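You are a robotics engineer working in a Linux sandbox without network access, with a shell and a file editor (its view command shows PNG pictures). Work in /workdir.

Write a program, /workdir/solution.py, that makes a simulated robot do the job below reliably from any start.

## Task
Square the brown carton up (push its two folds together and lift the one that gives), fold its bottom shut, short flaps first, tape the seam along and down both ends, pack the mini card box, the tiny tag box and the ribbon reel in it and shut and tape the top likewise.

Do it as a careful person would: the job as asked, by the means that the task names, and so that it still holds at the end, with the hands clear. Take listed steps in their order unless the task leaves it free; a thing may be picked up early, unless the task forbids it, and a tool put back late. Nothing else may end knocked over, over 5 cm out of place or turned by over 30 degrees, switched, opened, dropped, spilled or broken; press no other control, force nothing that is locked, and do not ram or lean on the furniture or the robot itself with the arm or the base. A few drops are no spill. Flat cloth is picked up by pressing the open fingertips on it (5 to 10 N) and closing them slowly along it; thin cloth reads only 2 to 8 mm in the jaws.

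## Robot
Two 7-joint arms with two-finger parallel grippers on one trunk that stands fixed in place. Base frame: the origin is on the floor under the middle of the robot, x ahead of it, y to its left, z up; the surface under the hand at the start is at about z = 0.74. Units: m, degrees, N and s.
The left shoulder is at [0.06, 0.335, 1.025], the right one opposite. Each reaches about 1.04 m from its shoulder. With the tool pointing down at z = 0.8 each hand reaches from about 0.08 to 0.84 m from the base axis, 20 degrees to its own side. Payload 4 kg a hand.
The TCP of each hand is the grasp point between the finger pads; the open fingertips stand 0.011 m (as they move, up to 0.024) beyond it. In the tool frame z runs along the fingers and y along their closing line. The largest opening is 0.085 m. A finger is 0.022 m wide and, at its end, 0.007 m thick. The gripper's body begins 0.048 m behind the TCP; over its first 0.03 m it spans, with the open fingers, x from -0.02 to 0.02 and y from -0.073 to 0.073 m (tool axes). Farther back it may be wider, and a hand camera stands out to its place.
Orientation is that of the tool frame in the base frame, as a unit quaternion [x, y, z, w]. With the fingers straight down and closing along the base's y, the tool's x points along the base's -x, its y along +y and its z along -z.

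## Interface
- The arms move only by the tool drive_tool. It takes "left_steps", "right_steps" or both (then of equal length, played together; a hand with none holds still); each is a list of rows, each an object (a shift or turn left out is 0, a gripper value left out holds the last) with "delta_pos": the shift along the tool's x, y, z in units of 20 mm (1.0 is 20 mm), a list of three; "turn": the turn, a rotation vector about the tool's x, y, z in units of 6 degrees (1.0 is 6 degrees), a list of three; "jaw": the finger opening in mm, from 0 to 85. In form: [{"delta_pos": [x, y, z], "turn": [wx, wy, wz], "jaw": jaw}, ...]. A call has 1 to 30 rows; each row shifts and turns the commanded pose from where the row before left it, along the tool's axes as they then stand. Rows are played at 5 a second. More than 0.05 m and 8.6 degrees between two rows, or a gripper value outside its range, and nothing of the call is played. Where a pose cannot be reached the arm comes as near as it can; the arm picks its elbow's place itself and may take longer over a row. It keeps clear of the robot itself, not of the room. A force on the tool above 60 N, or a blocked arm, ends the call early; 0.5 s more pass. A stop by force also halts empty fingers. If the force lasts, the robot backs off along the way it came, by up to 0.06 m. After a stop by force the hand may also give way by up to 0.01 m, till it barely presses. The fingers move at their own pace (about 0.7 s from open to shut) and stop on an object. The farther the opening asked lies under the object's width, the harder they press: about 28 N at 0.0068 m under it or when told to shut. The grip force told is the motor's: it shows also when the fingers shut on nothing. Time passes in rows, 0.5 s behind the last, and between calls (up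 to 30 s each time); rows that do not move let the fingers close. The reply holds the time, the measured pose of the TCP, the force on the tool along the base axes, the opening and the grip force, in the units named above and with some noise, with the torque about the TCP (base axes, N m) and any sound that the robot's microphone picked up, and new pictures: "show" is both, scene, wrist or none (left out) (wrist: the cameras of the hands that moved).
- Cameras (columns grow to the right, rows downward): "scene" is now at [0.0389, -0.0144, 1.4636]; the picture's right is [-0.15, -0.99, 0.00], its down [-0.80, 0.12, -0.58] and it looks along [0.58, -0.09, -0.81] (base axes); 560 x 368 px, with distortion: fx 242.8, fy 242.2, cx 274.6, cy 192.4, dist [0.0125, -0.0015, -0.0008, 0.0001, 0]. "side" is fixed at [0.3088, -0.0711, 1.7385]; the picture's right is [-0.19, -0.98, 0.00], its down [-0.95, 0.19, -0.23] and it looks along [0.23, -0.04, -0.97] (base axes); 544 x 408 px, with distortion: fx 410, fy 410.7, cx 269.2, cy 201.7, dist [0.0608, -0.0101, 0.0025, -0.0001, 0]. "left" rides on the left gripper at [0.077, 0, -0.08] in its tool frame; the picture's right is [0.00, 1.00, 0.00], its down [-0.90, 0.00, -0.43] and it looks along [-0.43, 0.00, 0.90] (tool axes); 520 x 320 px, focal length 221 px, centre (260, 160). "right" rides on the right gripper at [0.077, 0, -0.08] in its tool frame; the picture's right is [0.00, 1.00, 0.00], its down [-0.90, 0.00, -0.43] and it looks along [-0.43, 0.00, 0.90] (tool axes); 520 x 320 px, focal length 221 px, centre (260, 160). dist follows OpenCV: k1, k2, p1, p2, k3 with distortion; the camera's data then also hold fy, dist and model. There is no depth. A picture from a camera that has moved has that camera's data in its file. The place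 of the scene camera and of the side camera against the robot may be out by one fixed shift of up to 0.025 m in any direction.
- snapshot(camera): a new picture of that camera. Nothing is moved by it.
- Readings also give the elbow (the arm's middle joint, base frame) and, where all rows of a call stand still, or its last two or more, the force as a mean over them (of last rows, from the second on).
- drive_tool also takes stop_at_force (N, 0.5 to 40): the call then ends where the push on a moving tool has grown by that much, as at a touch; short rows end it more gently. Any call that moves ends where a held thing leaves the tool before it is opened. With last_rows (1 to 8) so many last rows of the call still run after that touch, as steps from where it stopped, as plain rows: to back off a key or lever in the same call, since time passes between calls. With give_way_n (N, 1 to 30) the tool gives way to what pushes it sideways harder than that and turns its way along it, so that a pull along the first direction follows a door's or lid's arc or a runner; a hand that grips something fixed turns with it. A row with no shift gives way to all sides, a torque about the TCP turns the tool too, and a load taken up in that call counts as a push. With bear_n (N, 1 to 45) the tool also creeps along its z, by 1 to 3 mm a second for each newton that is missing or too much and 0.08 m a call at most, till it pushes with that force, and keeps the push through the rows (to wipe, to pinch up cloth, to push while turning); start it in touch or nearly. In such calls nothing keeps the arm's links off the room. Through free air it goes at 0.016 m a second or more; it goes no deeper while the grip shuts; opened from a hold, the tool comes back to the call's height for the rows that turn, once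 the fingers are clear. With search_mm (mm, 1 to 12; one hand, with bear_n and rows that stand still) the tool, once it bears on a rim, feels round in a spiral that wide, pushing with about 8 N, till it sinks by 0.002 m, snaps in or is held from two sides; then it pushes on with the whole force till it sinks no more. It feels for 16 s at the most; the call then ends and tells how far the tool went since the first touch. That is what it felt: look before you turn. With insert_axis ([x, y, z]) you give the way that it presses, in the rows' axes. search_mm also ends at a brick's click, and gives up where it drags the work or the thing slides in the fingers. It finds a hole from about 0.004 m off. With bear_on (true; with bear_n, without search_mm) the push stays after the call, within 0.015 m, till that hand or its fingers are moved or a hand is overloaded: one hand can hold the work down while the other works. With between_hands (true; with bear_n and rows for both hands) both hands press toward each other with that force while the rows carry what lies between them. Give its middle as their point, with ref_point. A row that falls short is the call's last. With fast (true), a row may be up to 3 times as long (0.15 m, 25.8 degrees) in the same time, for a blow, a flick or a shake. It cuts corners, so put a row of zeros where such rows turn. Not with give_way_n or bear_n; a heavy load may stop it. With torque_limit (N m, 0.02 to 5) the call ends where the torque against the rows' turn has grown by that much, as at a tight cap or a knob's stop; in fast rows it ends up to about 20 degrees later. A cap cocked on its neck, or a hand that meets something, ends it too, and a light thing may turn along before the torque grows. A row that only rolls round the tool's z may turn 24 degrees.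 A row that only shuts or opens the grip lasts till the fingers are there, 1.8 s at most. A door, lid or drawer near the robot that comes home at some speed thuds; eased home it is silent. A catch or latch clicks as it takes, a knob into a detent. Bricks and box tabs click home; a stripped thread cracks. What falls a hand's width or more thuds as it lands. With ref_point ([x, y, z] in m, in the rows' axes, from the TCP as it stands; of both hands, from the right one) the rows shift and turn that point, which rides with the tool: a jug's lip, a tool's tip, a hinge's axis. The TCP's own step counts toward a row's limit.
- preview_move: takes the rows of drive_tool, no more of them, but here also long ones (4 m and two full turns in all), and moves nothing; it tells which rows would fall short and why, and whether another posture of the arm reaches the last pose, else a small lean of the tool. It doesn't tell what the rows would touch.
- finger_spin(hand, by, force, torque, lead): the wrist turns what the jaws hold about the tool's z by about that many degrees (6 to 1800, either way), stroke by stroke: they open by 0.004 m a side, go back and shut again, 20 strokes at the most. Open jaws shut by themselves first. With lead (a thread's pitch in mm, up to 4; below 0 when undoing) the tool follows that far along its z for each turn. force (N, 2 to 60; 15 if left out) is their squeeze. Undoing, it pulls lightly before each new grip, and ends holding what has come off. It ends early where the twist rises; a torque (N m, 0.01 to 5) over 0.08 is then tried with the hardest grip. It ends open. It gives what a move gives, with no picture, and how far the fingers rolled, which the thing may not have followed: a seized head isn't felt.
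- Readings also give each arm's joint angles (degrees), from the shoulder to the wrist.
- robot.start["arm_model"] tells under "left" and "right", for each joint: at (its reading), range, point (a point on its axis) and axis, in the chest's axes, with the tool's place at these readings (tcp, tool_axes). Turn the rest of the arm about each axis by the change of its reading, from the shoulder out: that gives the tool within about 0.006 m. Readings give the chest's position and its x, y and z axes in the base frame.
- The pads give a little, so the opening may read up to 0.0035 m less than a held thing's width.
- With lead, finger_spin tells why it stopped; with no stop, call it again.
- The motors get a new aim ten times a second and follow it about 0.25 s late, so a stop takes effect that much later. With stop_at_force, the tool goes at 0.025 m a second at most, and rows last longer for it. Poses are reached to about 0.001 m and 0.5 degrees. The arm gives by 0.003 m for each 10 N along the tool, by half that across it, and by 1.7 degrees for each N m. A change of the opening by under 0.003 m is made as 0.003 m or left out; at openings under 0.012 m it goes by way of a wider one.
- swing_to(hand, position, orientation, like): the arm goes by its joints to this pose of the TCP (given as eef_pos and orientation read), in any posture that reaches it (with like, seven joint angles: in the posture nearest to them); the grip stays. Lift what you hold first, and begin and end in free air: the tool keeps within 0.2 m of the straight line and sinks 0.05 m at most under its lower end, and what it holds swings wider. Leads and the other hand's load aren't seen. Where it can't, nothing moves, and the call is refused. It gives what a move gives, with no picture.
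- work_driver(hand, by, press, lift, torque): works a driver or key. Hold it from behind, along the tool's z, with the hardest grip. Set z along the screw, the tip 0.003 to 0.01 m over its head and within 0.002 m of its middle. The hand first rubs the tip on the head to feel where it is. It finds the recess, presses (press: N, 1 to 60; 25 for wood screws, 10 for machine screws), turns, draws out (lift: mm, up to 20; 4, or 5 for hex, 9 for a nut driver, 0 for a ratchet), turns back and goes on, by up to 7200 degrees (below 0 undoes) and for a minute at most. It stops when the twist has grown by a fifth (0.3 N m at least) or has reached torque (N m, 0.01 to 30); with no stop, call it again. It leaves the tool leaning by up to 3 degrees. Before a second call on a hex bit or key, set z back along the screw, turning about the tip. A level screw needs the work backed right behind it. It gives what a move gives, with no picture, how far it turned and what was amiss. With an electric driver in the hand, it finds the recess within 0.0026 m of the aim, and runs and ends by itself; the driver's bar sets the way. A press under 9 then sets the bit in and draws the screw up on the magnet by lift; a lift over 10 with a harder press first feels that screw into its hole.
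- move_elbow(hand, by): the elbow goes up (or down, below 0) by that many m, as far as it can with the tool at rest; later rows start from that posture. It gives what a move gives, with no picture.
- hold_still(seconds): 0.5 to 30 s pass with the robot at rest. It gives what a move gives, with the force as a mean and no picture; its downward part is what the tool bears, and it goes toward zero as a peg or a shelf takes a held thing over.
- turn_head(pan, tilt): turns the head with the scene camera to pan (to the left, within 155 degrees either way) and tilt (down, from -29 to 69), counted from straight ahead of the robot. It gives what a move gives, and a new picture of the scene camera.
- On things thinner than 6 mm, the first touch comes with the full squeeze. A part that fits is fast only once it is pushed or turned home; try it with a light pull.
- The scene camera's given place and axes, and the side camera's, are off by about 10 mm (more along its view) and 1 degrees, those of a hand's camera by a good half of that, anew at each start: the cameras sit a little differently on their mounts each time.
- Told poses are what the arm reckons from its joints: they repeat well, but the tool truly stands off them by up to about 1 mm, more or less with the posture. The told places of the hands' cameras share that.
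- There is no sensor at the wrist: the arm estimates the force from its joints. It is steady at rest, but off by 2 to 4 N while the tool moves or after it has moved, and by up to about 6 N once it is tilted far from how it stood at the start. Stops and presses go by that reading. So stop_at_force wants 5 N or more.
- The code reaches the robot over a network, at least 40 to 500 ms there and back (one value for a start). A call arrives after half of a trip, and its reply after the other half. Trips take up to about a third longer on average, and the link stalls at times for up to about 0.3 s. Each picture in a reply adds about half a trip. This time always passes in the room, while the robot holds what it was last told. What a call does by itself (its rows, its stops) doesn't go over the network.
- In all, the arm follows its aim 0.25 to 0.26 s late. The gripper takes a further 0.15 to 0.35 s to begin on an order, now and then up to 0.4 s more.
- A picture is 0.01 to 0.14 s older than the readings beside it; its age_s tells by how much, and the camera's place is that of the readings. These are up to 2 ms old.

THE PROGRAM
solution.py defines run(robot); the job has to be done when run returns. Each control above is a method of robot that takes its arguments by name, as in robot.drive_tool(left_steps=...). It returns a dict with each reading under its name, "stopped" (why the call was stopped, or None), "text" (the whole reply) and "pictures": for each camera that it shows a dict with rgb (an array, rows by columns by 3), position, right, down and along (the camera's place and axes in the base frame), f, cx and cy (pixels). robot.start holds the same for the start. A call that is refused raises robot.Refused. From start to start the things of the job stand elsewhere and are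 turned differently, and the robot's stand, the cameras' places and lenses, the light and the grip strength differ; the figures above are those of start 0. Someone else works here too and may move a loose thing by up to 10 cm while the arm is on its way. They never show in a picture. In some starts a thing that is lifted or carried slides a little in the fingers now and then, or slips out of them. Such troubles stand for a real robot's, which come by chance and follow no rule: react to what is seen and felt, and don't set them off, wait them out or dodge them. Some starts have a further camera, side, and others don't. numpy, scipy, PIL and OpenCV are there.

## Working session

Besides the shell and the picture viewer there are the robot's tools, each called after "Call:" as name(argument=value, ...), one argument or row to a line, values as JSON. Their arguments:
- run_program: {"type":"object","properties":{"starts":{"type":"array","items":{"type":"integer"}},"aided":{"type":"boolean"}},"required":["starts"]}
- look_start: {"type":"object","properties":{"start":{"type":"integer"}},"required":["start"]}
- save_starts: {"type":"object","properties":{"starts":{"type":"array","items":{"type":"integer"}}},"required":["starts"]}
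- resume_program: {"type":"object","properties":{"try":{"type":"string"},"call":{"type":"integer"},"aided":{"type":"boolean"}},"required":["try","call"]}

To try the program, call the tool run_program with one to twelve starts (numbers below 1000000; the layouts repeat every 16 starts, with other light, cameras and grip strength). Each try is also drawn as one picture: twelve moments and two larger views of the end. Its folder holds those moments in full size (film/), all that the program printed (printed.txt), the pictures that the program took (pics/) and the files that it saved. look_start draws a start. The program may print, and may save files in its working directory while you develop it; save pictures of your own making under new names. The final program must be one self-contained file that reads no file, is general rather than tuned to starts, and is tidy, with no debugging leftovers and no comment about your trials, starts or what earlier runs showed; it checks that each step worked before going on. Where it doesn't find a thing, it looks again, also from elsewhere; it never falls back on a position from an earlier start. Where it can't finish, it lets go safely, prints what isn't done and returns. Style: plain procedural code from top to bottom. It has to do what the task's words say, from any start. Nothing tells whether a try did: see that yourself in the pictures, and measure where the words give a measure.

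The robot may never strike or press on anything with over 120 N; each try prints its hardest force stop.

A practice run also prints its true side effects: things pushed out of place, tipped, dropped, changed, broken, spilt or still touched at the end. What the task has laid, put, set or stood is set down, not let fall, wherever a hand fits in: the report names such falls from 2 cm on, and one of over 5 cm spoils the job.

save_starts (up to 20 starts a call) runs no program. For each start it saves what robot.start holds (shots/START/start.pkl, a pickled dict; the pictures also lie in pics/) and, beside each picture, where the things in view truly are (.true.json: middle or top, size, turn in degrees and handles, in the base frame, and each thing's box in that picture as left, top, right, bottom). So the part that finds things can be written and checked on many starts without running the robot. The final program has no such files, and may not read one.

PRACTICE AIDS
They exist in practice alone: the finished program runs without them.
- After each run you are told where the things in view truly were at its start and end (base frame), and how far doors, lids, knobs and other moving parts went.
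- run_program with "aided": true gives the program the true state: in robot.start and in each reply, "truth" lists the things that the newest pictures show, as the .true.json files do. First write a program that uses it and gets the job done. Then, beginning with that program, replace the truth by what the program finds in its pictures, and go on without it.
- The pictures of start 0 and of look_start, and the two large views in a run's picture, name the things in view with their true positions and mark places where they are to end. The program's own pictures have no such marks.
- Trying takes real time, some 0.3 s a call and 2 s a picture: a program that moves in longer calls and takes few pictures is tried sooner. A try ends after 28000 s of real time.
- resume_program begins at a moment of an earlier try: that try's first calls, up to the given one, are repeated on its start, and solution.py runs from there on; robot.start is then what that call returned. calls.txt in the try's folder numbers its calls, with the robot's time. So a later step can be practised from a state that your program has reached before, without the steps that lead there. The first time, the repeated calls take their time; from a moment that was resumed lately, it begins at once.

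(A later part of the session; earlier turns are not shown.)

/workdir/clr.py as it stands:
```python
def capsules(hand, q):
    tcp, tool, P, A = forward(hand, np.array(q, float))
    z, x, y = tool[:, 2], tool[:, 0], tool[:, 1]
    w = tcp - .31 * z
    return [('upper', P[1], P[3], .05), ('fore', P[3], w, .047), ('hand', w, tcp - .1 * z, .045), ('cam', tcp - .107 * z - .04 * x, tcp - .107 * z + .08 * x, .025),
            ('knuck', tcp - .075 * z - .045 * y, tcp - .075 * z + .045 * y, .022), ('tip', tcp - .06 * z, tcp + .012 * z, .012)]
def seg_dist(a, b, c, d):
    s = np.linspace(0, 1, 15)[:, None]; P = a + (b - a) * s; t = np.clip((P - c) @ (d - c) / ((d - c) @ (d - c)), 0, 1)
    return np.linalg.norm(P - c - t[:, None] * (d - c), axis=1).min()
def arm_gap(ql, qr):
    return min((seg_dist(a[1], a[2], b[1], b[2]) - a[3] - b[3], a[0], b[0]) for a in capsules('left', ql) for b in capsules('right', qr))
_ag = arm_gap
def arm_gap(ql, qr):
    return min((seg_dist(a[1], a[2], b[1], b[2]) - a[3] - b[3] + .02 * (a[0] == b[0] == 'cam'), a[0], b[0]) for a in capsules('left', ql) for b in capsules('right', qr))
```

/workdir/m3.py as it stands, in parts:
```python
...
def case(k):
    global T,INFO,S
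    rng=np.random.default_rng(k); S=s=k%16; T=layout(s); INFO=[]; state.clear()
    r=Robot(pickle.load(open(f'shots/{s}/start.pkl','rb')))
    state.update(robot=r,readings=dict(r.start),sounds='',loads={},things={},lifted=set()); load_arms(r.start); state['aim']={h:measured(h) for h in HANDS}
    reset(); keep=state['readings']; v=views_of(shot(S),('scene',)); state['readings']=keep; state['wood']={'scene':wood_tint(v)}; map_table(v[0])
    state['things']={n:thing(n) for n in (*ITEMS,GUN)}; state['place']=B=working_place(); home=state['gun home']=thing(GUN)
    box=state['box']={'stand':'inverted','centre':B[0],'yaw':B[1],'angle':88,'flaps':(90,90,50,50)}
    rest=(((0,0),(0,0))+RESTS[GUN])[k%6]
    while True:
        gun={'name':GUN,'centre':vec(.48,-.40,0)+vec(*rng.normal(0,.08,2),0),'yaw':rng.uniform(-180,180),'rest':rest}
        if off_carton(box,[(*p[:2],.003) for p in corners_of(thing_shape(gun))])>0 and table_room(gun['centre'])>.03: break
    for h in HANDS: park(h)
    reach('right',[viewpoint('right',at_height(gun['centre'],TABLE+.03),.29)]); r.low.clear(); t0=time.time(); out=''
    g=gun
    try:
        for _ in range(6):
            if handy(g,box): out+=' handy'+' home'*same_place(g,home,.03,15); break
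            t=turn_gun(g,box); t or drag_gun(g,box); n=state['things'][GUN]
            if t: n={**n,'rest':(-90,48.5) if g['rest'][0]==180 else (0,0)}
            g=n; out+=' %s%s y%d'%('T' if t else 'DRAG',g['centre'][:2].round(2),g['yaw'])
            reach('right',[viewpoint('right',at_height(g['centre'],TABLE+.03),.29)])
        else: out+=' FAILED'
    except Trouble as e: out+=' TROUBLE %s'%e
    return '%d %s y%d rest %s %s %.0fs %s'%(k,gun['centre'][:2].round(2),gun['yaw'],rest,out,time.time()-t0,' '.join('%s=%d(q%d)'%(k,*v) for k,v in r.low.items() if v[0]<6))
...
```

```bash
cd /workdir && cat p1_move.py
```

```text
"""Squares a flat carton up, tapes its bottom, packs three things in it and tapes its top.

Units are m, degrees and N, in the robot's base frame. A pose is (position, rotation matrix) and
may carry a finger opening in mm as a third member. A way is a list of poses.
"""
import functools
import itertools

import cv2
import numpy as np
from scipy.spatial.transform import Rotation

TABLE = 0.74
CARTON, GUN, REEL = "brown carton", "tape gun", "ribbon reel"
LENGTH, WIDTH, HEIGHT, FLAP, CARD, SLOT = 0.19, 0.135, 0.091, 0.068, 0.0035, 0.003
ITEMS = {"mini card box": (0.09, 0.055, 0.032), "tiny tag box": (0.075, 0.05, 0.028), REEL: (0.052, 0.052, 0.026)}

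# The gun's axes: along the handle to the nose, toward the roll, and out of its upper side.
GUN_GRIP = np.array([-0.053, -0.017, -0.002])
GUN_ROLL = np.array([0.0353, 0.01, 0.0])
GUN_ROLLER = np.array([0.1415, -0.0505, 0.0])
GUN_BLADE = np.array([0.1305, -0.0245, 0.0])
GUN_DISCS = ((-0.14, -0.017, 0.016), (-0.10, -0.017, 0.02), (-0.06, -0.017, 0.02), (0.037, 0.0075, 0.058),
             (0.10, -0.03, 0.025), (0.14, -0.05, 0.016))  # x, y and radius; together they cover it
HANDLE_WIDTH, HANDLE_THICKNESS, ROLLER_RADIUS = 0.022, 0.034, 0.012
GUN_SLANT = 34  # by so much the nose hangs down in the fingers

# How a thing may rest or lean after a fall: rolled about its length, and with its front end down, by so many degrees.
RESTS = {GUN: ((180, -4), (-90, 48.5), (-90, -21.6), (90, -7), (-90, 25), (-45, 0), (45, 0), (-45, 35), (-135, 35), (0, 35)),
         REEL: ((90, 0),), "mini card box": ((90, 0), (0, 90)), "tiny tag box": ((90, 0), (0, 90))}

ATTEMPTS = 5
HANDS = ("left", "right")
UP = np.array([0.0, 0.0, 1.0])
DOWN = np.diag([-1.0, 1.0, -1.0])
SWING_HEIGHT = 1.09
GRASP_LEAN = 14
ELBOW = {"left": -15, "right": -65}  # joint 3, as it suits the work
LOWEST_ELBOW = 104  # joint 2, beyond which the elbow comes near the table

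DIRECTIONS = 12  # of the lines that are told apart in a picture
CELL = 0.004
GRID = np.dstack(np.meshgrid(np.arange(0.12, 0.92, CELL), np.arange(-1.0, 0.5, CELL), TABLE, indexing="ij"))
# The lowest and highest brightness, red over green and green over blue, as logarithms against the table's wood.
COLOURS = {"card": ((-0.6, -0.02, -0.04), (-0.13, 0.17, 0.2)),
           "white": ((-0.35, -0.3, -0.6), (9, 0.0, -0.12)),
           "teal": ((-9, -9, -0.7), (9, -0.3, 0.1)),
           "crimson": ((-9, 0.08, -9), (9, 9, -0.24)),
           "red": ((-9, 0.3, -0.3), (9, 9, 0.1)),
           "orange": ((-9, 0.08, 0.05), (9, 0.45, 9)),
           "yellow": ((-0.8, -0.15, 0.15), (9, 0.11, 9))}

state = {}


class Trouble(Exception):
    """A move or a look went wrong; the step may be tried again."""


# ---------------------------------------------------------------- geometry

def vec(*numbers):
    return np.array(numbers, float)


def at_height(point, z):
    return vec(point[0], point[1], z)


def unit(v):
    return v / np.linalg.norm(v)


def about(axis, angle):
    return Rotation.from_rotvec(unit(np.asarray(axis, float)) * np.radians(angle)).as_matrix()


def yawed(angle):
    return about(UP, angle)


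def pitched(angle):
    return about((0, 1, 0), angle)


def heading(angle):
    return vec(cos(angle), sin(angle), 0)


def sin(angle):
    return np.sin(np.radians(angle))


def cos(angle):
    return np.cos(np.radians(angle))


def wrapped(angle, period=360):
    return (angle + period / 2) % period - period / 2


def angle_between(first, second):
    return np.degrees(Rotation.from_matrix(first.T @ second).magnitude())


def same_place(a, b, shift, turn, period=360):
    return np.linalg.norm(a["centre"] - b["centre"]) < shift and abs(wrapped(a["yaw"] - b["yaw"], period)) < turn


def between(a, b, share):
    turn = Rotation.from_matrix(a[1].T @ b[1]).as_rotvec()
    return (a[0] + (b[0] - a[0]) * share, a[1] @ Rotation.from_rotvec(turn * share).as_matrix(), *b[2:])


def rows_needed(a, b, step, turn):
    return max(1, int(np.ceil(max(np.linalg.norm(b[0] - a[0]) / step, angle_between(a[1], b[1]) / turn) - 1e-6)))


def shifted(pose, by):
    return (pose[0] + by, *pose[1:])


def hand_axes(camera_side, lean_side=None, lean=0):
    """Fingers down, the camera toward camera_side, then the wrist leaning toward lean_side."""
    upright = np.column_stack([camera_side, np.cross(-UP, camera_side), -UP])
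    return upright if lean_side is None else about(np.cross(UP, lean_side), lean) @ upright


def tip_length(gap):
    """How far the fingertips stand beyond the TCP at an opening in mm."""
    return 0.011 + 0.0533 * (np.sqrt(1 - ((gap / 2000 - 0.005) / 0.057) ** 2) - 0.753)


def touching(point, normal, axes, gap=0):
    """The pose in which the fingertips' foremost edge lies at a point of a face."""
    edge = -np.clip(axes[:, :2].T @ normal / 0.15, -1, 1) * (0.010, gap / 2000 + 0.006)
    return point - axes[:, :2] @ edge - axes[:, 2] * (tip_length(gap) - 0.001), axes, gap


# ---------------------------------------------------------------- the arms' model

def load_arms(start):
    chest = vec(*start["chest position"])
    state["arms"] = {}
    for hand, arm in start["arm_model"].items():
        limits = np.array(arm["range"], float)
        state["arms"][hand] = {
            "at": vec(*arm["at"]), "low": limits[:, 0], "high": limits[:, 1],
            "axes": [unit(vec(*axis)) for axis in arm["axis"]], "points": np.array(arm["point"]) + chest,
            "tcp": arm["tcp"] + chest, "tool": Rotation.from_matrix(np.array(arm["tool_axes"]).T).as_matrix()}


def shoulder(hand):
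    return state["arms"][hand]["points"][1]


def forward(hand, joints):
    """The tool's position and axes, and each joint's point and axis."""
    arm = state["arms"][hand]
    turns = Rotation.from_rotvec(arm["axes"] * np.radians(joints - arm["at"])[:, None]).as_matrix()
    rotation, offset, points, axes = np.eye(3), np.zeros(3), [], []
    for axis, point, turn in zip(arm["axes"], arm["points"], turns):
        points.append(rotation @ point + offset)
        axes.append(rotation @ axis)
        offset = offset + rotation @ (point - turn @ point)
        rotation = rotation @ turn
    return rotation @ arm["tcp"] + offset, rotation @ arm["tool"], np.array(points), np.array(axes)


def inverse(hand, pose, joints, easing=0):
    """The joint angles nearest to the given ones that reach a pose, or None.

    The first rounds, so many as easing tells, also draw the joints from their limits and set the elbow.
    """
    arm = state["arms"][hand]
    middle, half = (arm["low"] + arm["high"]) / 2, (arm["high"] - arm["low"]) / 2
    for count in range(easing + 10):
        tcp, tool, points, axes = forward(hand, joints)
        error = np.r_[pose[0] - tcp, 0.3 * Rotation.from_matrix(pose[1] @ tool.T).as_rotvec()]
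        jacobian = np.vstack([np.cross(axes, tcp - points).T, 0.3 * axes.T])
        solver = jacobian.T @ np.linalg.inv(jacobian @ jacobian.T + 1e-4 * np.eye(6))
        change = solver @ error
        if count < easing:
            comfort = -30 * ((joints - middle) / half) ** 7 / half
            comfort[2] -= 0.01 * (joints[2] - ELBOW[hand])
            change += (np.eye(7) - solver @ jacobian) @ comfort
        elif np.linalg.norm(error) < 5e-4:
            break
        change *= 0.4 / max(0.4, np.abs(change).max())
        joints = np.clip(joints + np.degrees(change), arm["low"], arm["high"])
    return joints if np.linalg.norm(error) < 0.002 else None


def follow(hand, joints, way):
    """The least leeway of any joint along a way (-1: it can't be followed) and the last posture.

    A joint that has to whirl round, as near a straight wrist, counts as having little.
    """
    arm, margin = state["arms"][hand], 90
    for a, b in zip(way, way[1:]):
        count = rows_needed(a, b, 0.04, 10)
        for i in range(count):
            before, joints = joints, inverse(hand, between(a, b, (i + 1) / count), joints)
            if joints is None or joints[1] > LOWEST_ELBOW:
                return -1, None
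            margin = min(margin, (joints - arm["low"]).min(), (arm["high"] - joints).min(),
                         300 / (1 + np.abs(joints - before).max()))
    return margin, joints


def merit(hand, joints, approach, way):
    """How well a posture suits an approach and the way behind it; below 0 it doesn't do."""
    margin, joints = follow(hand, joints, approach)
    if margin >= 0:
        margin = min(margin, follow(hand, joints, way)[0])
    if margin < 8:
        return margin
    return min(margin, 16) + 8 * (joints[5] > 0) + np.clip(12 - 0.4 * abs(joints[2] - ELBOW[hand]), 0, 8)


def postures(hand, pose):
    """The distinct elbow-up postures that reach a pose."""
    found = []
    for wrist, roll in itertools.product(((10, 70), (-90, 60), (90, 60), (100, -60), (-100, -60)), (-110, 0, 110)):
        joints = inverse(hand, pose, vec(0 if hand == "left" else -20, 45, ELBOW[hand], 90, *wrist, roll), 24)
        if (joints is not None and joints[1] > -25 and abs(joints[2] - ELBOW[hand]) < 60
                and all(np.abs(joints - other).max() > 40 for other in found)):
            found.append(joints)
    return found


# ---------------------------------------------------------------- moving

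def note(reply):
    state["readings"].update(reply)
    state["sounds"] += "".join(line for line in reply["text"].splitlines() if line.startswith("heard"))
    return reply


def reading(hand, name):
    return np.array(state["readings"][f"{hand}_{name}"], float)


def measured(hand):
    return reading(hand, "eef_pos"), Rotation.from_quat(reading(hand, "orientation")).as_matrix()


def aimed(hand):
    return state["aim"][hand]


def gap(hand):
    return 1000 * float(reading(hand, "finger_gap"))


def check_loads():
    for hand, (name, width) in list(state["loads"].items()):
        if gap(hand) < width - 2:
            del state["loads"][hand]
            raise Trouble(f"the {name} has slipped out of the fingers")


def wait(seconds):
    while seconds > 0:
        note(state["robot"].hold_still(seconds=max(0.5, min(30, seconds))))
        seconds -= 30
    check_loads()


def heard(sound):
    return sound in state["sounds"]


def row(a, b):
    step = {"delta_pos": (a[1].T @ (b[0] - a[0]) / 0.02).tolist(),
            "turn": (np.degrees(Rotation.from_matrix(a[1].T @ b[1]).as_rotvec()) / 6).tolist()}
    if len(b) > 2:
        step["jaw"] = float(b[2])
    return step


def go(ways, step=0.04, turn=8.0, feel=None, loosely=False):
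    """Plays each hand's way, pose for pose together.

    With feel (N) it ends at a touch, and loosely it ends where an arm falls short; it then returns True.
    """
    options, state["sounds"] = {"stop_at_force": feel} if feel else {}, ""
    while all(ways.values()):
        legs = {hand: list(zip([aimed(hand)] + way, way)) for hand, way in ways.items()}
        counts = np.max([[rows_needed(a, b, step, turn) for a, b in leg] for leg in legs.values()], axis=0)
        ways = {hand: [between(a, b, (i + 1) / n) for (a, b), n in zip(leg, counts) for i in range(n)]
                for hand, leg in legs.items()}
        played = min(30, int(counts.sum()))
        rows = {f"{hand}_steps": [row(a, b) for a, b in zip([aimed(hand)] + way, way[:played])]
                for hand, way in ways.items()}
        reply = note(state["robot"].drive_tool(**rows, **options))
        stopped = reply["stopped"] or ""
        short = [hand for hand, way in ways.items() if fell_short(hand, way[played - 1], reply)]
        state["aim"].update({hand: way[played - 1][:2] for hand, way in ways.items()})
        state["aim"].update({hand: measured(hand) for hand in (HANDS if stopped else ways if short else ())})
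        check_loads()
        if "left the tool" in stopped:
            played = int(stopped.split("row ")[1].split()[0].strip(":,")) - 1
        elif (stopped and feel) or (short and loosely and not stopped):
            return True
        elif stopped or short:
            raise Trouble(stopped or f"the {short[0]} arm fell short")
        ways = {hand: way[played:] for hand, way in ways.items()}
    return False


def fell_short(hand, pose, reply):
    position, axes = measured(hand)
    return np.linalg.norm(position - pose[0]) > 0.025 or angle_between(axes, pose[1]) > 7


def move(hand, *way, **options):
    return go({hand: list(way)}, **options)


def move_both(pose_of, stations, **options):
    """Moves both hands through pose_of(hand, *station) for each station."""
    return go({hand: [pose_of(hand, *station) for station in stations] for hand in HANDS}, **options)


def set_jaws(hand, opening):
    move(hand, (*aimed(hand), opening))


def settle(hand):
    """In free air: makes up for what the hand stands off its aim, as it does after a stop."""
    goal, (position, axes) = aimed(hand), measured(hand)
    if np.linalg.norm(position - goal[0]) > 0.0015 or angle_between(axes, goal[1]) > 0.7:
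        state["aim"][hand] = position, axes
        move(hand, goal)


def wrench(hand):
    return np.r_[reading(hand, "force"), reading(hand, "ft_torque")]


def push_at(hand, point, normal, unloaded):
    """How hard the hand, or what it holds, bears on a face at a point."""
    noise = np.repeat((1.2, 0.12), 3)
    pattern = np.r_[normal, np.cross(point - measured(hand)[0], normal)] / noise
    return pattern @ ((wrench(hand) - unloaded) / noise) / (pattern @ pattern)


def raised(hand, pose, height=SWING_HEIGHT):
    """A pose above all that stands on the table, drawn toward the shoulder where the reach asks for it."""
    position = at_height(pose[0], max(pose[0][2], height))
    wrist = position - 0.31 * pose[1][:, 2] - shoulder(hand)
    span = np.hypot(*wrist[:2])
    room = np.sqrt(max(0.645 ** 2 - wrist[2] ** 2, 0.06))
    return (position + at_height(wrist, 0) * (np.clip(span, 0.24, room) / span - 1), *pose[1:])


def direct_way(hand, pose, height):
    return [raised(hand, aimed(hand), height), raised(hand, pose, height), pose]


def best_posture(hand, way, height=SWING_HEIGHT):
    """The merit of the posture that suits a way best, and that posture (None: the arm goes on as it stands)."""
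    joints, arrive = reading(hand, "joint angles"), raised(hand, way[0])
    direct = merit(hand, joints, [aimed(hand), *direct_way(hand, way[0], height)], way)
    options = [(direct + 3 * (direct >= 0), direct, None)]
    if direct < 28:
        for posture in postures(hand, arrive):
            worth = merit(hand, posture, [arrive, way[0]], way)
            options.append((worth - 0.002 * np.abs(posture - joints).sum() * (worth > 2), worth, posture))
    return max(options, key=lambda option: option[0])[1:]


def reach(hand, way, height=SWING_HEIGHT):
    """Brings the hand from above to the way's first pose, in a posture from which it can follow the rest."""
    worth, posture = best_posture(hand, way, height)
    if worth < 0:
        raise Trouble(f"the {hand} arm can't reach its work")
    if posture is None:
        move(hand, *direct_way(hand, way[0], height))
    else:
        if aimed(hand)[0][2] < SWING_HEIGHT - 0.01:
            move(hand, raised(hand, aimed(hand)), loosely=True)
        swing(hand, raised(hand, way[0]), posture)
        move(hand, way[0])
    settle(hand)


def swing(hand, pose, posture):
    """Changes the arm's posture on the way to a pose; the wrist is flipped in stages that keep the hand high."""
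    joints = reading(hand, "joint angles")
    flips = abs(posture[4] - joints[4]) > 90
    stages = [joints + (posture - joints) * share for share in (0.33, 0.67) if flips]
    for stage in stages:
        while forward(hand, stage)[0][2] < SWING_HEIGHT - 0.02:
            stage[1] -= 2
    for like, goal in zip(stages + [posture], [forward(hand, stage) for stage in stages] + [pose]):
        try:
            reply = note(state["robot"].swing_to(hand=hand, position=goal[0].tolist(), like=like.tolist(),
                                                 orientation=Rotation.from_matrix(goal[1]).as_quat().tolist()))
        except state["robot"].Refused as refusal:
            raise Trouble(str(refusal))
        state["aim"][hand] = measured(hand) if reply["stopped"] else goal[:2]
        check_loads()
        if reply["stopped"]:
            raise Trouble(reply["stopped"])


def park(hand):
    """Takes the hand to its own side, out of the scene camera's view of the table."""
    if hand == "left":
        reach(hand, [(vec(0.36, 0.30, SWING_HEIGHT), yawed(135) @ DOWN)])
    else:
        reach(hand, [(vec(0.36, -0.60, SWING_HEIGHT), yawed(180) @ DOWN)])


def viewpoint(hand, target, distance, turn=0):
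    """A pose that points at a target from above; the camera faces away from the shoulder, then turns."""
    outward = at_height(target - shoulder(hand), 0)
    lean = np.clip(130 * (np.linalg.norm(outward) - 0.40), -15, 32)
    axes = hand_axes(yawed(turn) @ unit(outward), -unit(outward), lean)
    return target - distance * axes[:, 2], axes, 85
```

```bash
cd /workdir && cat mock.py; cat devlog.py
```

```text
import sys, pickle, json, numpy as np
from multiprocessing import Pool
exec(open('vdev.py').read()); cv2.setNumThreads(1); exec(open('clr.py').read())
def layout(s):
    th={}
    for c in ['scene','side','left','right']:
        try: j=json.load(open(f'shots/{s}/pics/000_{c}.true.json'))
        except Exception as e: continue
        for t in j['things']: th[t['name']]=t
    return th
def where():
    f=sys._getframe(); names=[]
    while f:
        if f.f_code.co_filename[:1]=='p' and f.f_code.co_name not in('go','move','move_both','swing','run','persist','approach','square_carton','pack_things','fold_flaps','tape_seam','square'): names.append(f.f_code.co_name)
        f=f.f_back
    return '.'.join(n for n in names[::-1] if n!='shut_and_tape')
class Robot:
    class Refused(Exception): pass
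    def __init__(s,start):
        s.start=start; s.q={h:vec(*start[h+'_joint angles']) for h in HANDS}; s.gap={h:85 for h in HANDS}; s.t=0; s.low={}; s.near={}; s.swings=[]
        s.p={h:(vec(*start[h+'_eef_pos']),Rotation.from_quat(start[h+'_orientation']).as_matrix()) for h in HANDS}
    def reply(s):
        r={'stopped':None,'text':'','time':s.t}
        for h in HANDS: r.update({h+'_eef_pos':s.p[h][0],h+'_orientation':Rotation.from_matrix(s.p[h][1]).as_quat(),h+'_joint angles':s.q[h],h+'_finger_gap':s.gap[h]/1000,h+'_force':[0,0,0],h+'_ft_torque':[0,0,0]})
        return r
    def drive_tool(s,**kw):
        for i in range(30):
          for h in HANDS:
            for r in kw.get(h+'_steps',[])[i:i+1]:
                p,R=s.p[h]; s.p[h]=(p+R@vec(*r['delta_pos'])*.02,R@Rotation.from_rotvec(np.radians(vec(*r['turn'])*6)).as_matrix())
                if 'jaw' in r: s.gap[h]=22 if (r['jaw'] in(0,19) and 'take_gun' in where()) else sys._getframe(4).f_locals['width'] if 'turn_gun.grip' in where() else r['jaw']+4.5 if 'grip' in where() else r['jaw']
                q=inverse(h,s.p[h],s.q[h]); a=state['arms'][h]; k=where()+':'+h[0]
                if q is None:
                    s.low[k]=(-1,0); len(sys.argv)>1 and INFO.append("\n"+str((k,round(s.t),s.p[h][0].round(2),s.p[h][1][:,2].round(2),s.q[h].round()))); f=postures(h,s.p[h]); q=f[0] if f else s.q[h]
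                else:
                    m=np.minimum(q-a['low'],a['high']-q); s.low[k]=min(s.low.get(k,(99,0)),(int(m.min()),int(m.argmin())+1))
                if np.abs(q-s.q[h]).max()>20 and 'reach' not in k: s.low[k+'~']=min(s.low.get(k+'~',(0,0)),(-int(np.abs(q-s.q[h]).max()),int(np.abs(q-s.q[h]).argmax())+1))
                s.q[h]=q
                if i%3==0 and (h=='right' or 'right_steps' not in kw): s.near[k[:-2]]=min(s.near.get(k[:-2],(9,)),arm_gap(s.q['left'],s.q['right']))
        s.t+=.2*max(len(kw.get(h+'_steps',[])) for h in HANDS)+.8
        return s.reply()
    def swing_to(s,hand,position,orientation,like):
        for f in (.2,.4,.6,.8,1):
            q=dict(s.q); q[hand]=q[hand]+(vec(*like)-q[hand])*f; k=where()+'.swing'; s.near[k]=min(s.near.get(k,(9,)),arm_gap(q['left'],q['right']))
        s.t+=np.abs(vec(*like)-s.q[hand]).max()/50; s.ns=getattr(s,'ns',0)+1
        s.q[hand]=vec(*like); s.p[hand]=(vec(*position),Rotation.from_quat(orientation).as_matrix()); s.t+=1; k=where().replace('.reach','')+':'+hand[0]; s.swings+=[k]*(s.swings[-1:]!=[k]); return s.reply()
    def hold_still(s,seconds): s.t+=seconds; return s.reply()
def thing(n): t=T['red tape gun' if n==GUN else n]; return {'name':n,'centre':at_height(t['centre'],0),'yaw':t['yaw'],'rest':(0,0),**OVER.get(n,{})}
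OVER={}
def survey():
    keep=state['readings']; reset(); v=views_of(shot(S),('scene',)); state['readings']=keep
    c=thing('brown carton'); flat={'stand':'lying','centre':c['centre']+.0675*heading(c['yaw']),'yaw':c['yaw'],'angle':2}
    g=search(carton_shape,flat,v,.06,[flat['yaw']],1)[0]; state['mounts']['scene'][:3]=(flat['centre']-g['centre'])@v[0]['axes']
    state['wood']={'scene':wood_tint(v)}; map_table(v[0])
    for h in HANDS: park(h)
    state['things']={n:thing(n) for n in (*ITEMS,GUN)}; state['box']=flat; sq=squaring_place(flat); B=working_place()
    INFO.append('sq %s->%s'%(np.r_[flat['centre'][:2],flat['yaw']].round(2),np.r_[sq[0][:2],sq[1]].round(2))); INFO.append('B %s %s room %.3f items %.3f'%(B[0][:2].round(2),B[1],table_room(B[0]),clearance(B[0],B[1],.1,.1,loose_things(GUN))))
    for h in HANDS:
        for a in (-120,0,120): reach(h,[viewpoint(h,at_height(flat['centre'],TABLE),.29,a)])
        park(h)
def find_box(box):
    if 'right' not in state['loads']: park('right')
    reach('left',[box_viewpoint('left',box)])
    state['box']={'taped':False,'contents':[],**box}; return state['box']
def glance(box,*h): return {**box,'taped':box.get('flaps',(0,))[0]==90}
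_pack=pack
def pack(box,name,end): return {**_pack(box,name,end),'contents':[name]}
def locate_thing(n,v): return state['things'][n]
def look(*c): return [0]
def look_again(*a): pass
def heard(s): return s=='rip'
import os; TAU=float(os.environ.get('TAU',34))
def gun_in_hand(): return {'slant':TAU,'grip':vec(-.061,-.017,-.005),'tool':pitched(-TAU)@yawed(180)@DOWN}
def push_at(*a): return 6
_print=print
def print(*a,**k):
    if k.get('flush'): _print(*a,**k)
    else: INFO.append('!! '+str(a[0]))
def one(s):
    global T,INFO,S; S=s; T=layout(s); INFO=[]; state.clear()
    r=Robot(pickle.load(open(f'shots/{s}/start.pkl','rb')))
    try: run(r)
    except Trouble as e:
        import traceback; INFO.append('TROUBLE %s in %s'%(e,[f.name for f in traceback.extract_tb(e.__traceback__)][2:]))
    return '%d t=%.0f %s\n     low: %s%s'%(s,r.t,' '.join(INFO),' '.join('%s=%d(q%d)'%(k,*v) for k,v in r.low.items() if v[0]<8)+'\n     near: '+' '.join('%s=%d(%s/%s)'%(k,v[0]*1000,*v[1:]) for k,v in r.near.items() if v[0]<.05),'\n     swings: '+' '.join(r.swings) if len(sys.argv)>1 else ' | %d swings'%r.ns)
if __name__=='__main__':
    for l in Pool(2).imap(one,[int(a) for a in sys.argv[1:]] or range(16)): print(l,flush=True)


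# ================= dev: logging
import sys, pickle, time, traceback
np.set_printoptions(precision=4, suppress=True, linewidth=200)
_log = open('log.txt', 'w'); TRUTH = {}; DUMP = []
_print = print
def print(*a):
    if not str(a[0]).startswith(('>>', ' #')): _print(*a); a = ('>> !!! #%d' % state.get('calls', 0), *a)
    _log.write(' '.join(str(x) for x in a) + '\n'); _log.flush()
def _where():
    f = sys._getframe(2); names = []
    while f:
        if f.f_code.co_name in globals() and f.f_code.co_name not in ('go', 'move', 'move_both', 'run', '_run', 'shut_and_tape', 'note', 'persist', 'approach', 'square_carton', 'pack_things', 'fold_flaps', 'tape_seam', 'square'): names.append('%s:%d' % (f.f_code.co_name, f.f_lineno))
        f = f.f_back
    return '.'.join(n.split(':')[0] for n in names[:0:-1]) + '.' + (names[0] if names else '')
_note = note
def note(reply):
    for t in reply.get('truth') or []: TRUTH[t['name']] = t
    state['calls'] = state.get('calls', 0) + 1
    return _note(reply)
_go = go
def go(ways, **kw):
    try: return _go(ways, **kw)
    finally:
        r = state['readings']
        for h, w in ways.items():
            p, R = measured(h)
            print(' #%d t%.0f' % (state['calls'], r['time']), _where(), h[0], p.round(3), 'e', ((p - w[-1][0]) * 1000).round().astype(int), '%.1f' % angle_between(R, w[-1][1]), 'F', reading(h, 'force').round().astype(int), 'T', reading(h, 'ft_torque').round(1), 'g%.1f' % gap(h), 'q', reading(h, 'joint angles').round().astype(int))
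        if r['stopped']: print('>> STOPPED', r['stopped'])
        for l in r['text'].split('\n'):
            if 'short' in l or 'sound' in l or 'heard' in l: print(' # TEXT', l[:300])
_swing = swing
def swing(hand, pose, posture):
    _swing(hand, pose, posture); print(' #%d swing' % state['calls'], _where(), hand, posture.round(), reading(hand, 'joint angles').round())
def dump(tag, pics, **extra):
    with open('dump.pkl', 'ab') as f:
        pickle.dump({'tag': tag, 'call': state['calls'], 'pics': {c: {**{k: v for k, v in p.items() if k != 'rgb'}, 'png': cv2.imencode('.png', np.asarray(p['rgb']))[1].tobytes()} for c, p in pics.items()},
        'truth': dict(TRUTH), 'hands': {h: (*measured(h), gap(h)) for h in HANDS}, 'joints': {h: reading(h, 'joint angles') for h in HANDS}, 'where': _where(), **extra}, f)
PICS = {}
def snapshot(camera):
    r = state['robot'].snapshot(camera=camera); state['calls'] += 1
    for t in r.get('truth') or []: TRUTH[t['name']] = t; SEEN.append(t)
    PICS[camera] = r['pictures'][camera]; return PICS[camera]
SEEN = []
def flush(tag, **extra):
    dump(tag, dict(PICS), **extra); PICS.clear()
def save_state(): pickle.dump({k: v for k, v in state.items() if k not in ('robot', 'readings')}, open('state_%d.pkl' % state['calls'], 'wb'))
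def true_box(box):
    c = dict(TRUTH['brown carton']); i = TRUTH['brown carton inside']
    if box.get('stand', 'lying') == 'lying' and abs(i['top'][2] - .811) < .002:
        c.update(yaw=i['yaw'], centre=vec(*i['top']) + .04 * heading(i['yaw'] + 90) - .069 * UP)
    X = heading(c['yaw']); Y = np.cross(UP, X)
    d = vec(*TRUTH['brown carton inside']['top']) - c['centre']
    roll = wrapped(np.degrees(np.arctan2(d @ UP, d @ Y) - np.arctan2(0.069, -0.04)))
    for t in SEEN[-60:]:
        if t['name'][13:] in ('left wall', 'right wall'): state['th'] = t['now']
        if t['name'][13:] == 'back wall': state['th'] = 180 - t['now']
    th = state.get('th', 2)
    centre = c['centre'] + yawed(c['yaw']) @ about((1, 0, 0), roll) @ vec(0.0675 * cos(th), 0, 0.00175 + 0.0675 * sin(th))
    stand = 'lying' if abs(roll) < 45 else 'inverted' if -135 < roll < 0 else 'upright' if 0 < roll < 135 else 'back'
    yaw = c['yaw'] if stand == 'lying' else box['yaw'] + wrapped(c['yaw'] - box['yaw'], 180)
    return {**box, 'stand': stand, 'centre': at_height(centre, 0), 'yaw': yaw, 'angle': 180 - th if stand == 'upright' else th, 'z': centre[2], 'roll': roll}
def true_flaps():
    return ' '.join('%s=%.0f' % (''.join(w[0] for w in n.split()[2:4]), t['now']) for n, t in sorted(TRUTH.items()) if 'flap' in n and abs(t['now']) > 1.5)
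def true_thing(n):
    t = TRUTH[n]; return {'centre': at_height(t['centre'], 0), 'yaw': t['yaw']}
def true_held():
    from scipy.optimize import least_squares
    g = TRUTH['red tape gun']; p, R = measured('right')
    c = vec(*g['centre']); hd = vec(*g['handles'][0]); R0 = R @ (yawed(180) @ DOWN).T
    def res(x):
        G = R0 @ Rotation.from_rotvec(x).as_matrix()
        return np.r_[(G @ vec(-0.0928, -0.017, 0) - (hd - c)) / 0.0005, (np.degrees(np.arccos(G[2, 2])) - g['tilt']) / 0.4, x[0] / 0.03, x[2] / 0.03,
            wrapped(np.degrees(np.arctan2(G[1, 0], G[0, 0])) - g['yaw']) / 0.4 * np.hypot(G[0, 0], G[1, 0])]
    s = least_squares(res, np.zeros(3)); G = R0 @ Rotation.from_rotvec(s.x).as_matrix()
    return {'droop': np.degrees(s.x[1]), 'tcp': G.T @ (p - c) - GUN_ROLLER, 'tool': G.T @ R, 'rot': np.degrees(s.x), 'roller': c + G @ GUN_ROLLER}
def things_line():
    return ' | '.join('%s %s y%.0f t%.0f' % (n.split()[1], TRUTH[n]['centre'], TRUTH[n]['yaw'], TRUTH[n].get('tilt', 0)) for n in (*ITEMS, 'red tape gun') if n in TRUTH)
def mm(v): return (np.asarray(v)[:2] * 1000).round().astype(int)
def safe(f):
    try: return f()
    except Exception as e: return '?' if TRUTH else ''
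SUP = []
_support = support
def support(*a): SUP.append(_support(*a)); return SUP[-1]
_views_round = views_round
def views_round(c):
    global snapshot
    real = snapshot
    def shoot(cam): p = real(cam); flush('calib'); return p
    snapshot = shoot
    try: return _views_round(c)
    finally: snapshot = real
_calibrate = calibrate
def calibrate(rough, scenes, views, of):
    flat = _calibrate(rough, scenes, views, of); flush('survey')
    print('>> calib m%.2f' % rough['match'], flat['centre'][:2].round(3), 'y%.1f' % flat['yaw'], 'sup', np.array([_support(carton_shape(flat), [v]) for v in scenes + views]).round(2), 'pads', np.array([_support(pads_shape(0), of[h]) for h in HANDS]).round(2),
          safe(lambda: ('e', mm(flat['centre'] - true_box(flat)['centre']))))
    return flat
_find_box = find_box
def find_box(expected):
    n = len(SUP)
    try: b = _find_box(expected)
    except Trouble: flush('box', expect=expected, stay=False); print('>> box lost', np.round(SUP[n:], 2)); raise
    t = safe(lambda: true_box(b)); flush('box', expect=expected, found=b, true=t, stay=False)
    try: print('>> #%d t%.0f box' % (state['calls'], state['readings']['time']), b['stand'][:3], b['centre'][:2].round(3), 'y%.0f a%.0f' % (b['yaw'], b['angle']), np.round(b.get('flaps', ())).astype(int), 'TAPED' * bool(b['taped']), ''.join(n[0] for n in b['contents']), 's%.2f' % SUP[-1], '(s0 %.2f)' % SUP[n] if SUP[n] < .23 else '',
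          'd', mm(b['centre'] - expected['centre']), '%.0f' % (b['yaw'] - expected['yaw']), safe(lambda: '| e %s %.0f %.0f %s %s' % (mm(b['centre'] - t['centre']), b['yaw'] - t['yaw'], b['angle'] - t['angle'], t['stand'] if t['stand'] != b['stand'] else '', true_flaps())))
    except Exception as e: print('>> logfail', repr(e))
    return b
_glance = glance; _evidence = evidence
def glance(box, *hands):
    global evidence
    E = []
    def evidence(*a): E.append(_evidence(*a)); return E[-1]
    b = None
    try: b = _glance(box, *hands); return b
    finally:
        evidence = _evidence; flush('glance', expect=box, found=b)
        try: print('>> glance', _where().split('.')[0], 'here %.0f/%d there %.0f/%d' % (*E[1], *E[0]), 'MOVED' if b is None else 'd %s %.1f' % (mm(b['centre'] - box['centre']), b['yaw'] - box['yaw']), safe(lambda: 'e %s' % mm(b['centre'] - true_box(b)['centre'])))
        except Exception as e: print('>> logfail', repr(e))
_locate_thing = locate_thing
def locate_thing(name, views):
    t = _locate_thing(name, views); tn = 'red tape gun' if name == GUN else name
    if PICS: flush('gun' if name == GUN else 'item', name=name, found=t)
    try: print('>> #%d' % state['calls'], name, 's%.2f' % SUP[-1], t and 'm%.2f %s y%.0f r%s' % (t['match'], t['centre'][:2].round(3), t['yaw'], np.round(t['rest'])), safe(lambda: 'e %s %.0f' % (mm(t['centre'] - true_thing(tn)['centre']), wrapped(t['yaw'] - TRUTH[tn]['yaw'], 180) * (name != REEL))))
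    except Exception as e: print('>> logfail', repr(e))
    return t
_look_again = look_again
def look_again(thing, hand):
    try: _look_again(thing, hand)
    finally: flush('again', thing=thing); print('>> again s%.2f' % SUP[-1])
_gun_in_hand = gun_in_hand
def gun_in_hand():
    h = _gun_in_hand(); t = safe(true_held); flush('held', found=h, true=t); p, R = measured('right')
    try: print('>> #%d held s%.2f' % (state['calls'], SUP[-1]), h and '%s %.0f' % ((h['grip'] * 1000).round(), h['slant']), safe(lambda: 'e %s' % (1000 * (p - R @ h['tool'].T @ (h['grip'] - GUN_ROLLER) - t['roller'])).round()))
    except Exception as e: print('>> logfail', repr(e))
    return h
_push_at = push_at
def push_at(*a): f = _push_at(*a); print('>> press %.1f' % f); return f
_persist = persist
def persist(step, done, *details):
    print('>> == #%d t%.0f' % (state['calls'], state['readings']['time']), step.__name__, *details); save_state(); _persist(step, done, *details)
_run = run
def run(robot):
    for t in robot.start.get('truth') or []: TRUTH[t['name']] = t
    t0 = time.time()
    try: _run(robot)
    except Exception: print('ERROR', traceback.format_exc())
    print('>> END real %.0f s' % (time.time() - t0), safe(things_line), safe(true_flaps))
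```

```bash
cd /workdir && export OMP_NUM_THREADS=1 OPENBLAS_NUM_THREADS=1 && sed -i "s/' home'\*same_place(g,home,.03,15)/' home'*bool(same_place(g,home,.03,15))/" m3.py && time timeout 560 python3 m3.py $(seq 0 17) 2>&1 | cut -c1-330
```

```text
0 [ 0.49 -0.41] y-165 rest (0, 0)  T[ 0.54 -0.52] y5 handy home 2s reach:r=2(q7)
1 [ 0.5 -0.4] y13 rest (0, 0)  handy 0s 
2 [ 0.5  -0.44] y113 rest (180, -4)  T[ 0.49 -0.46] y16 T[ 0.49 -0.41] y16 handy 4s turn_gun:r=5(q6) reach:r=-1(q0)
3 [ 0.64 -0.6 ] y108 rest (-90, 48.5)  DRAG[ 0.54 -0.51] y108 T[ 0.51 -0.48] y0 handy home 14s 
4 [ 0.43 -0.41] y171 rest (-90, -21.6)  T[ 0.49 -0.51] y23 handy 2s turn_gun:r=5(q6) reach:r=-1(q0)
5 [ 0.42 -0.51] y5 rest (90, -7)  T[ 0.55 -0.5 ] y-16 handy home 2s 
6 [ 0.52 -0.39] y172 rest (0, 0)  T[ 0.61 -0.53] y-2 handy home 2s 
7 [ 0.48 -0.38] y99 rest (0, 0)  T[ 0.49 -0.46] y-19 handy 2s reach:r=-1(q0)
8 [ 0.34 -0.51] y-65 rest (180, -4)  T[ 0.49 -0.41] y-12 T[ 0.54 -0.36] y17 handy 4s turn_gun.grip:r=5(q4) turn_gun.grip.set_jaws:r=5(q4) turn_gun:r=5(q4) reach:r=3(q5)
9 [ 0.42 -0.38] y37 rest (-90, 48.5)  T[ 0.56 -0.51] y15 handy home 3s 
10 [ 0.39 -0.46] y118 rest (-90, -21.6)  T[ 0.49 -0.51] y13 handy 2s reach:r=-1(q0)
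11 [ 0.44 -0.42] y154 rest (90, -7)  T[ 0.59 -0.56] y-5 handy 2s 
12 [ 0.43 -0.51] y142 rest (0, 0)  T[ 0.56 -0.46] y-17 handy home 2s reach:r=0(q5)
13 [ 0.63 -0.65] y111 rest (0, 0)  DRAG[ 0.59 -0.51] y111 T[ 0.53 -0.51] y1 handy home 30s 
14 [ 0.54 -0.48] y72 rest (180, -4)  T[ 0.51 -0.55] y-22 T[ 0.51 -0.55] y8 handy home 8s 
15 [ 0.37 -0.47] y25 rest (-90, 48.5)  T[ 0.48 -0.49] y-8 handy home 2s 
16 [ 0.52 -0.43] y-113 rest (-90, -21.6)  T[ 0.54 -0.52] y5 handy home 2s reach:r=-1(q0)
17 [ 0.57 -0.37] y20 rest (90, -7)  T[ 0.59 -0.51] y-55 T[ 0.54 -0.46] y-25 handy home 4s turn_gun:r=4(q6) reach:r=-1(q0)
real	1m0.175s
user	1m49.852s
sys	0m0.825s
```

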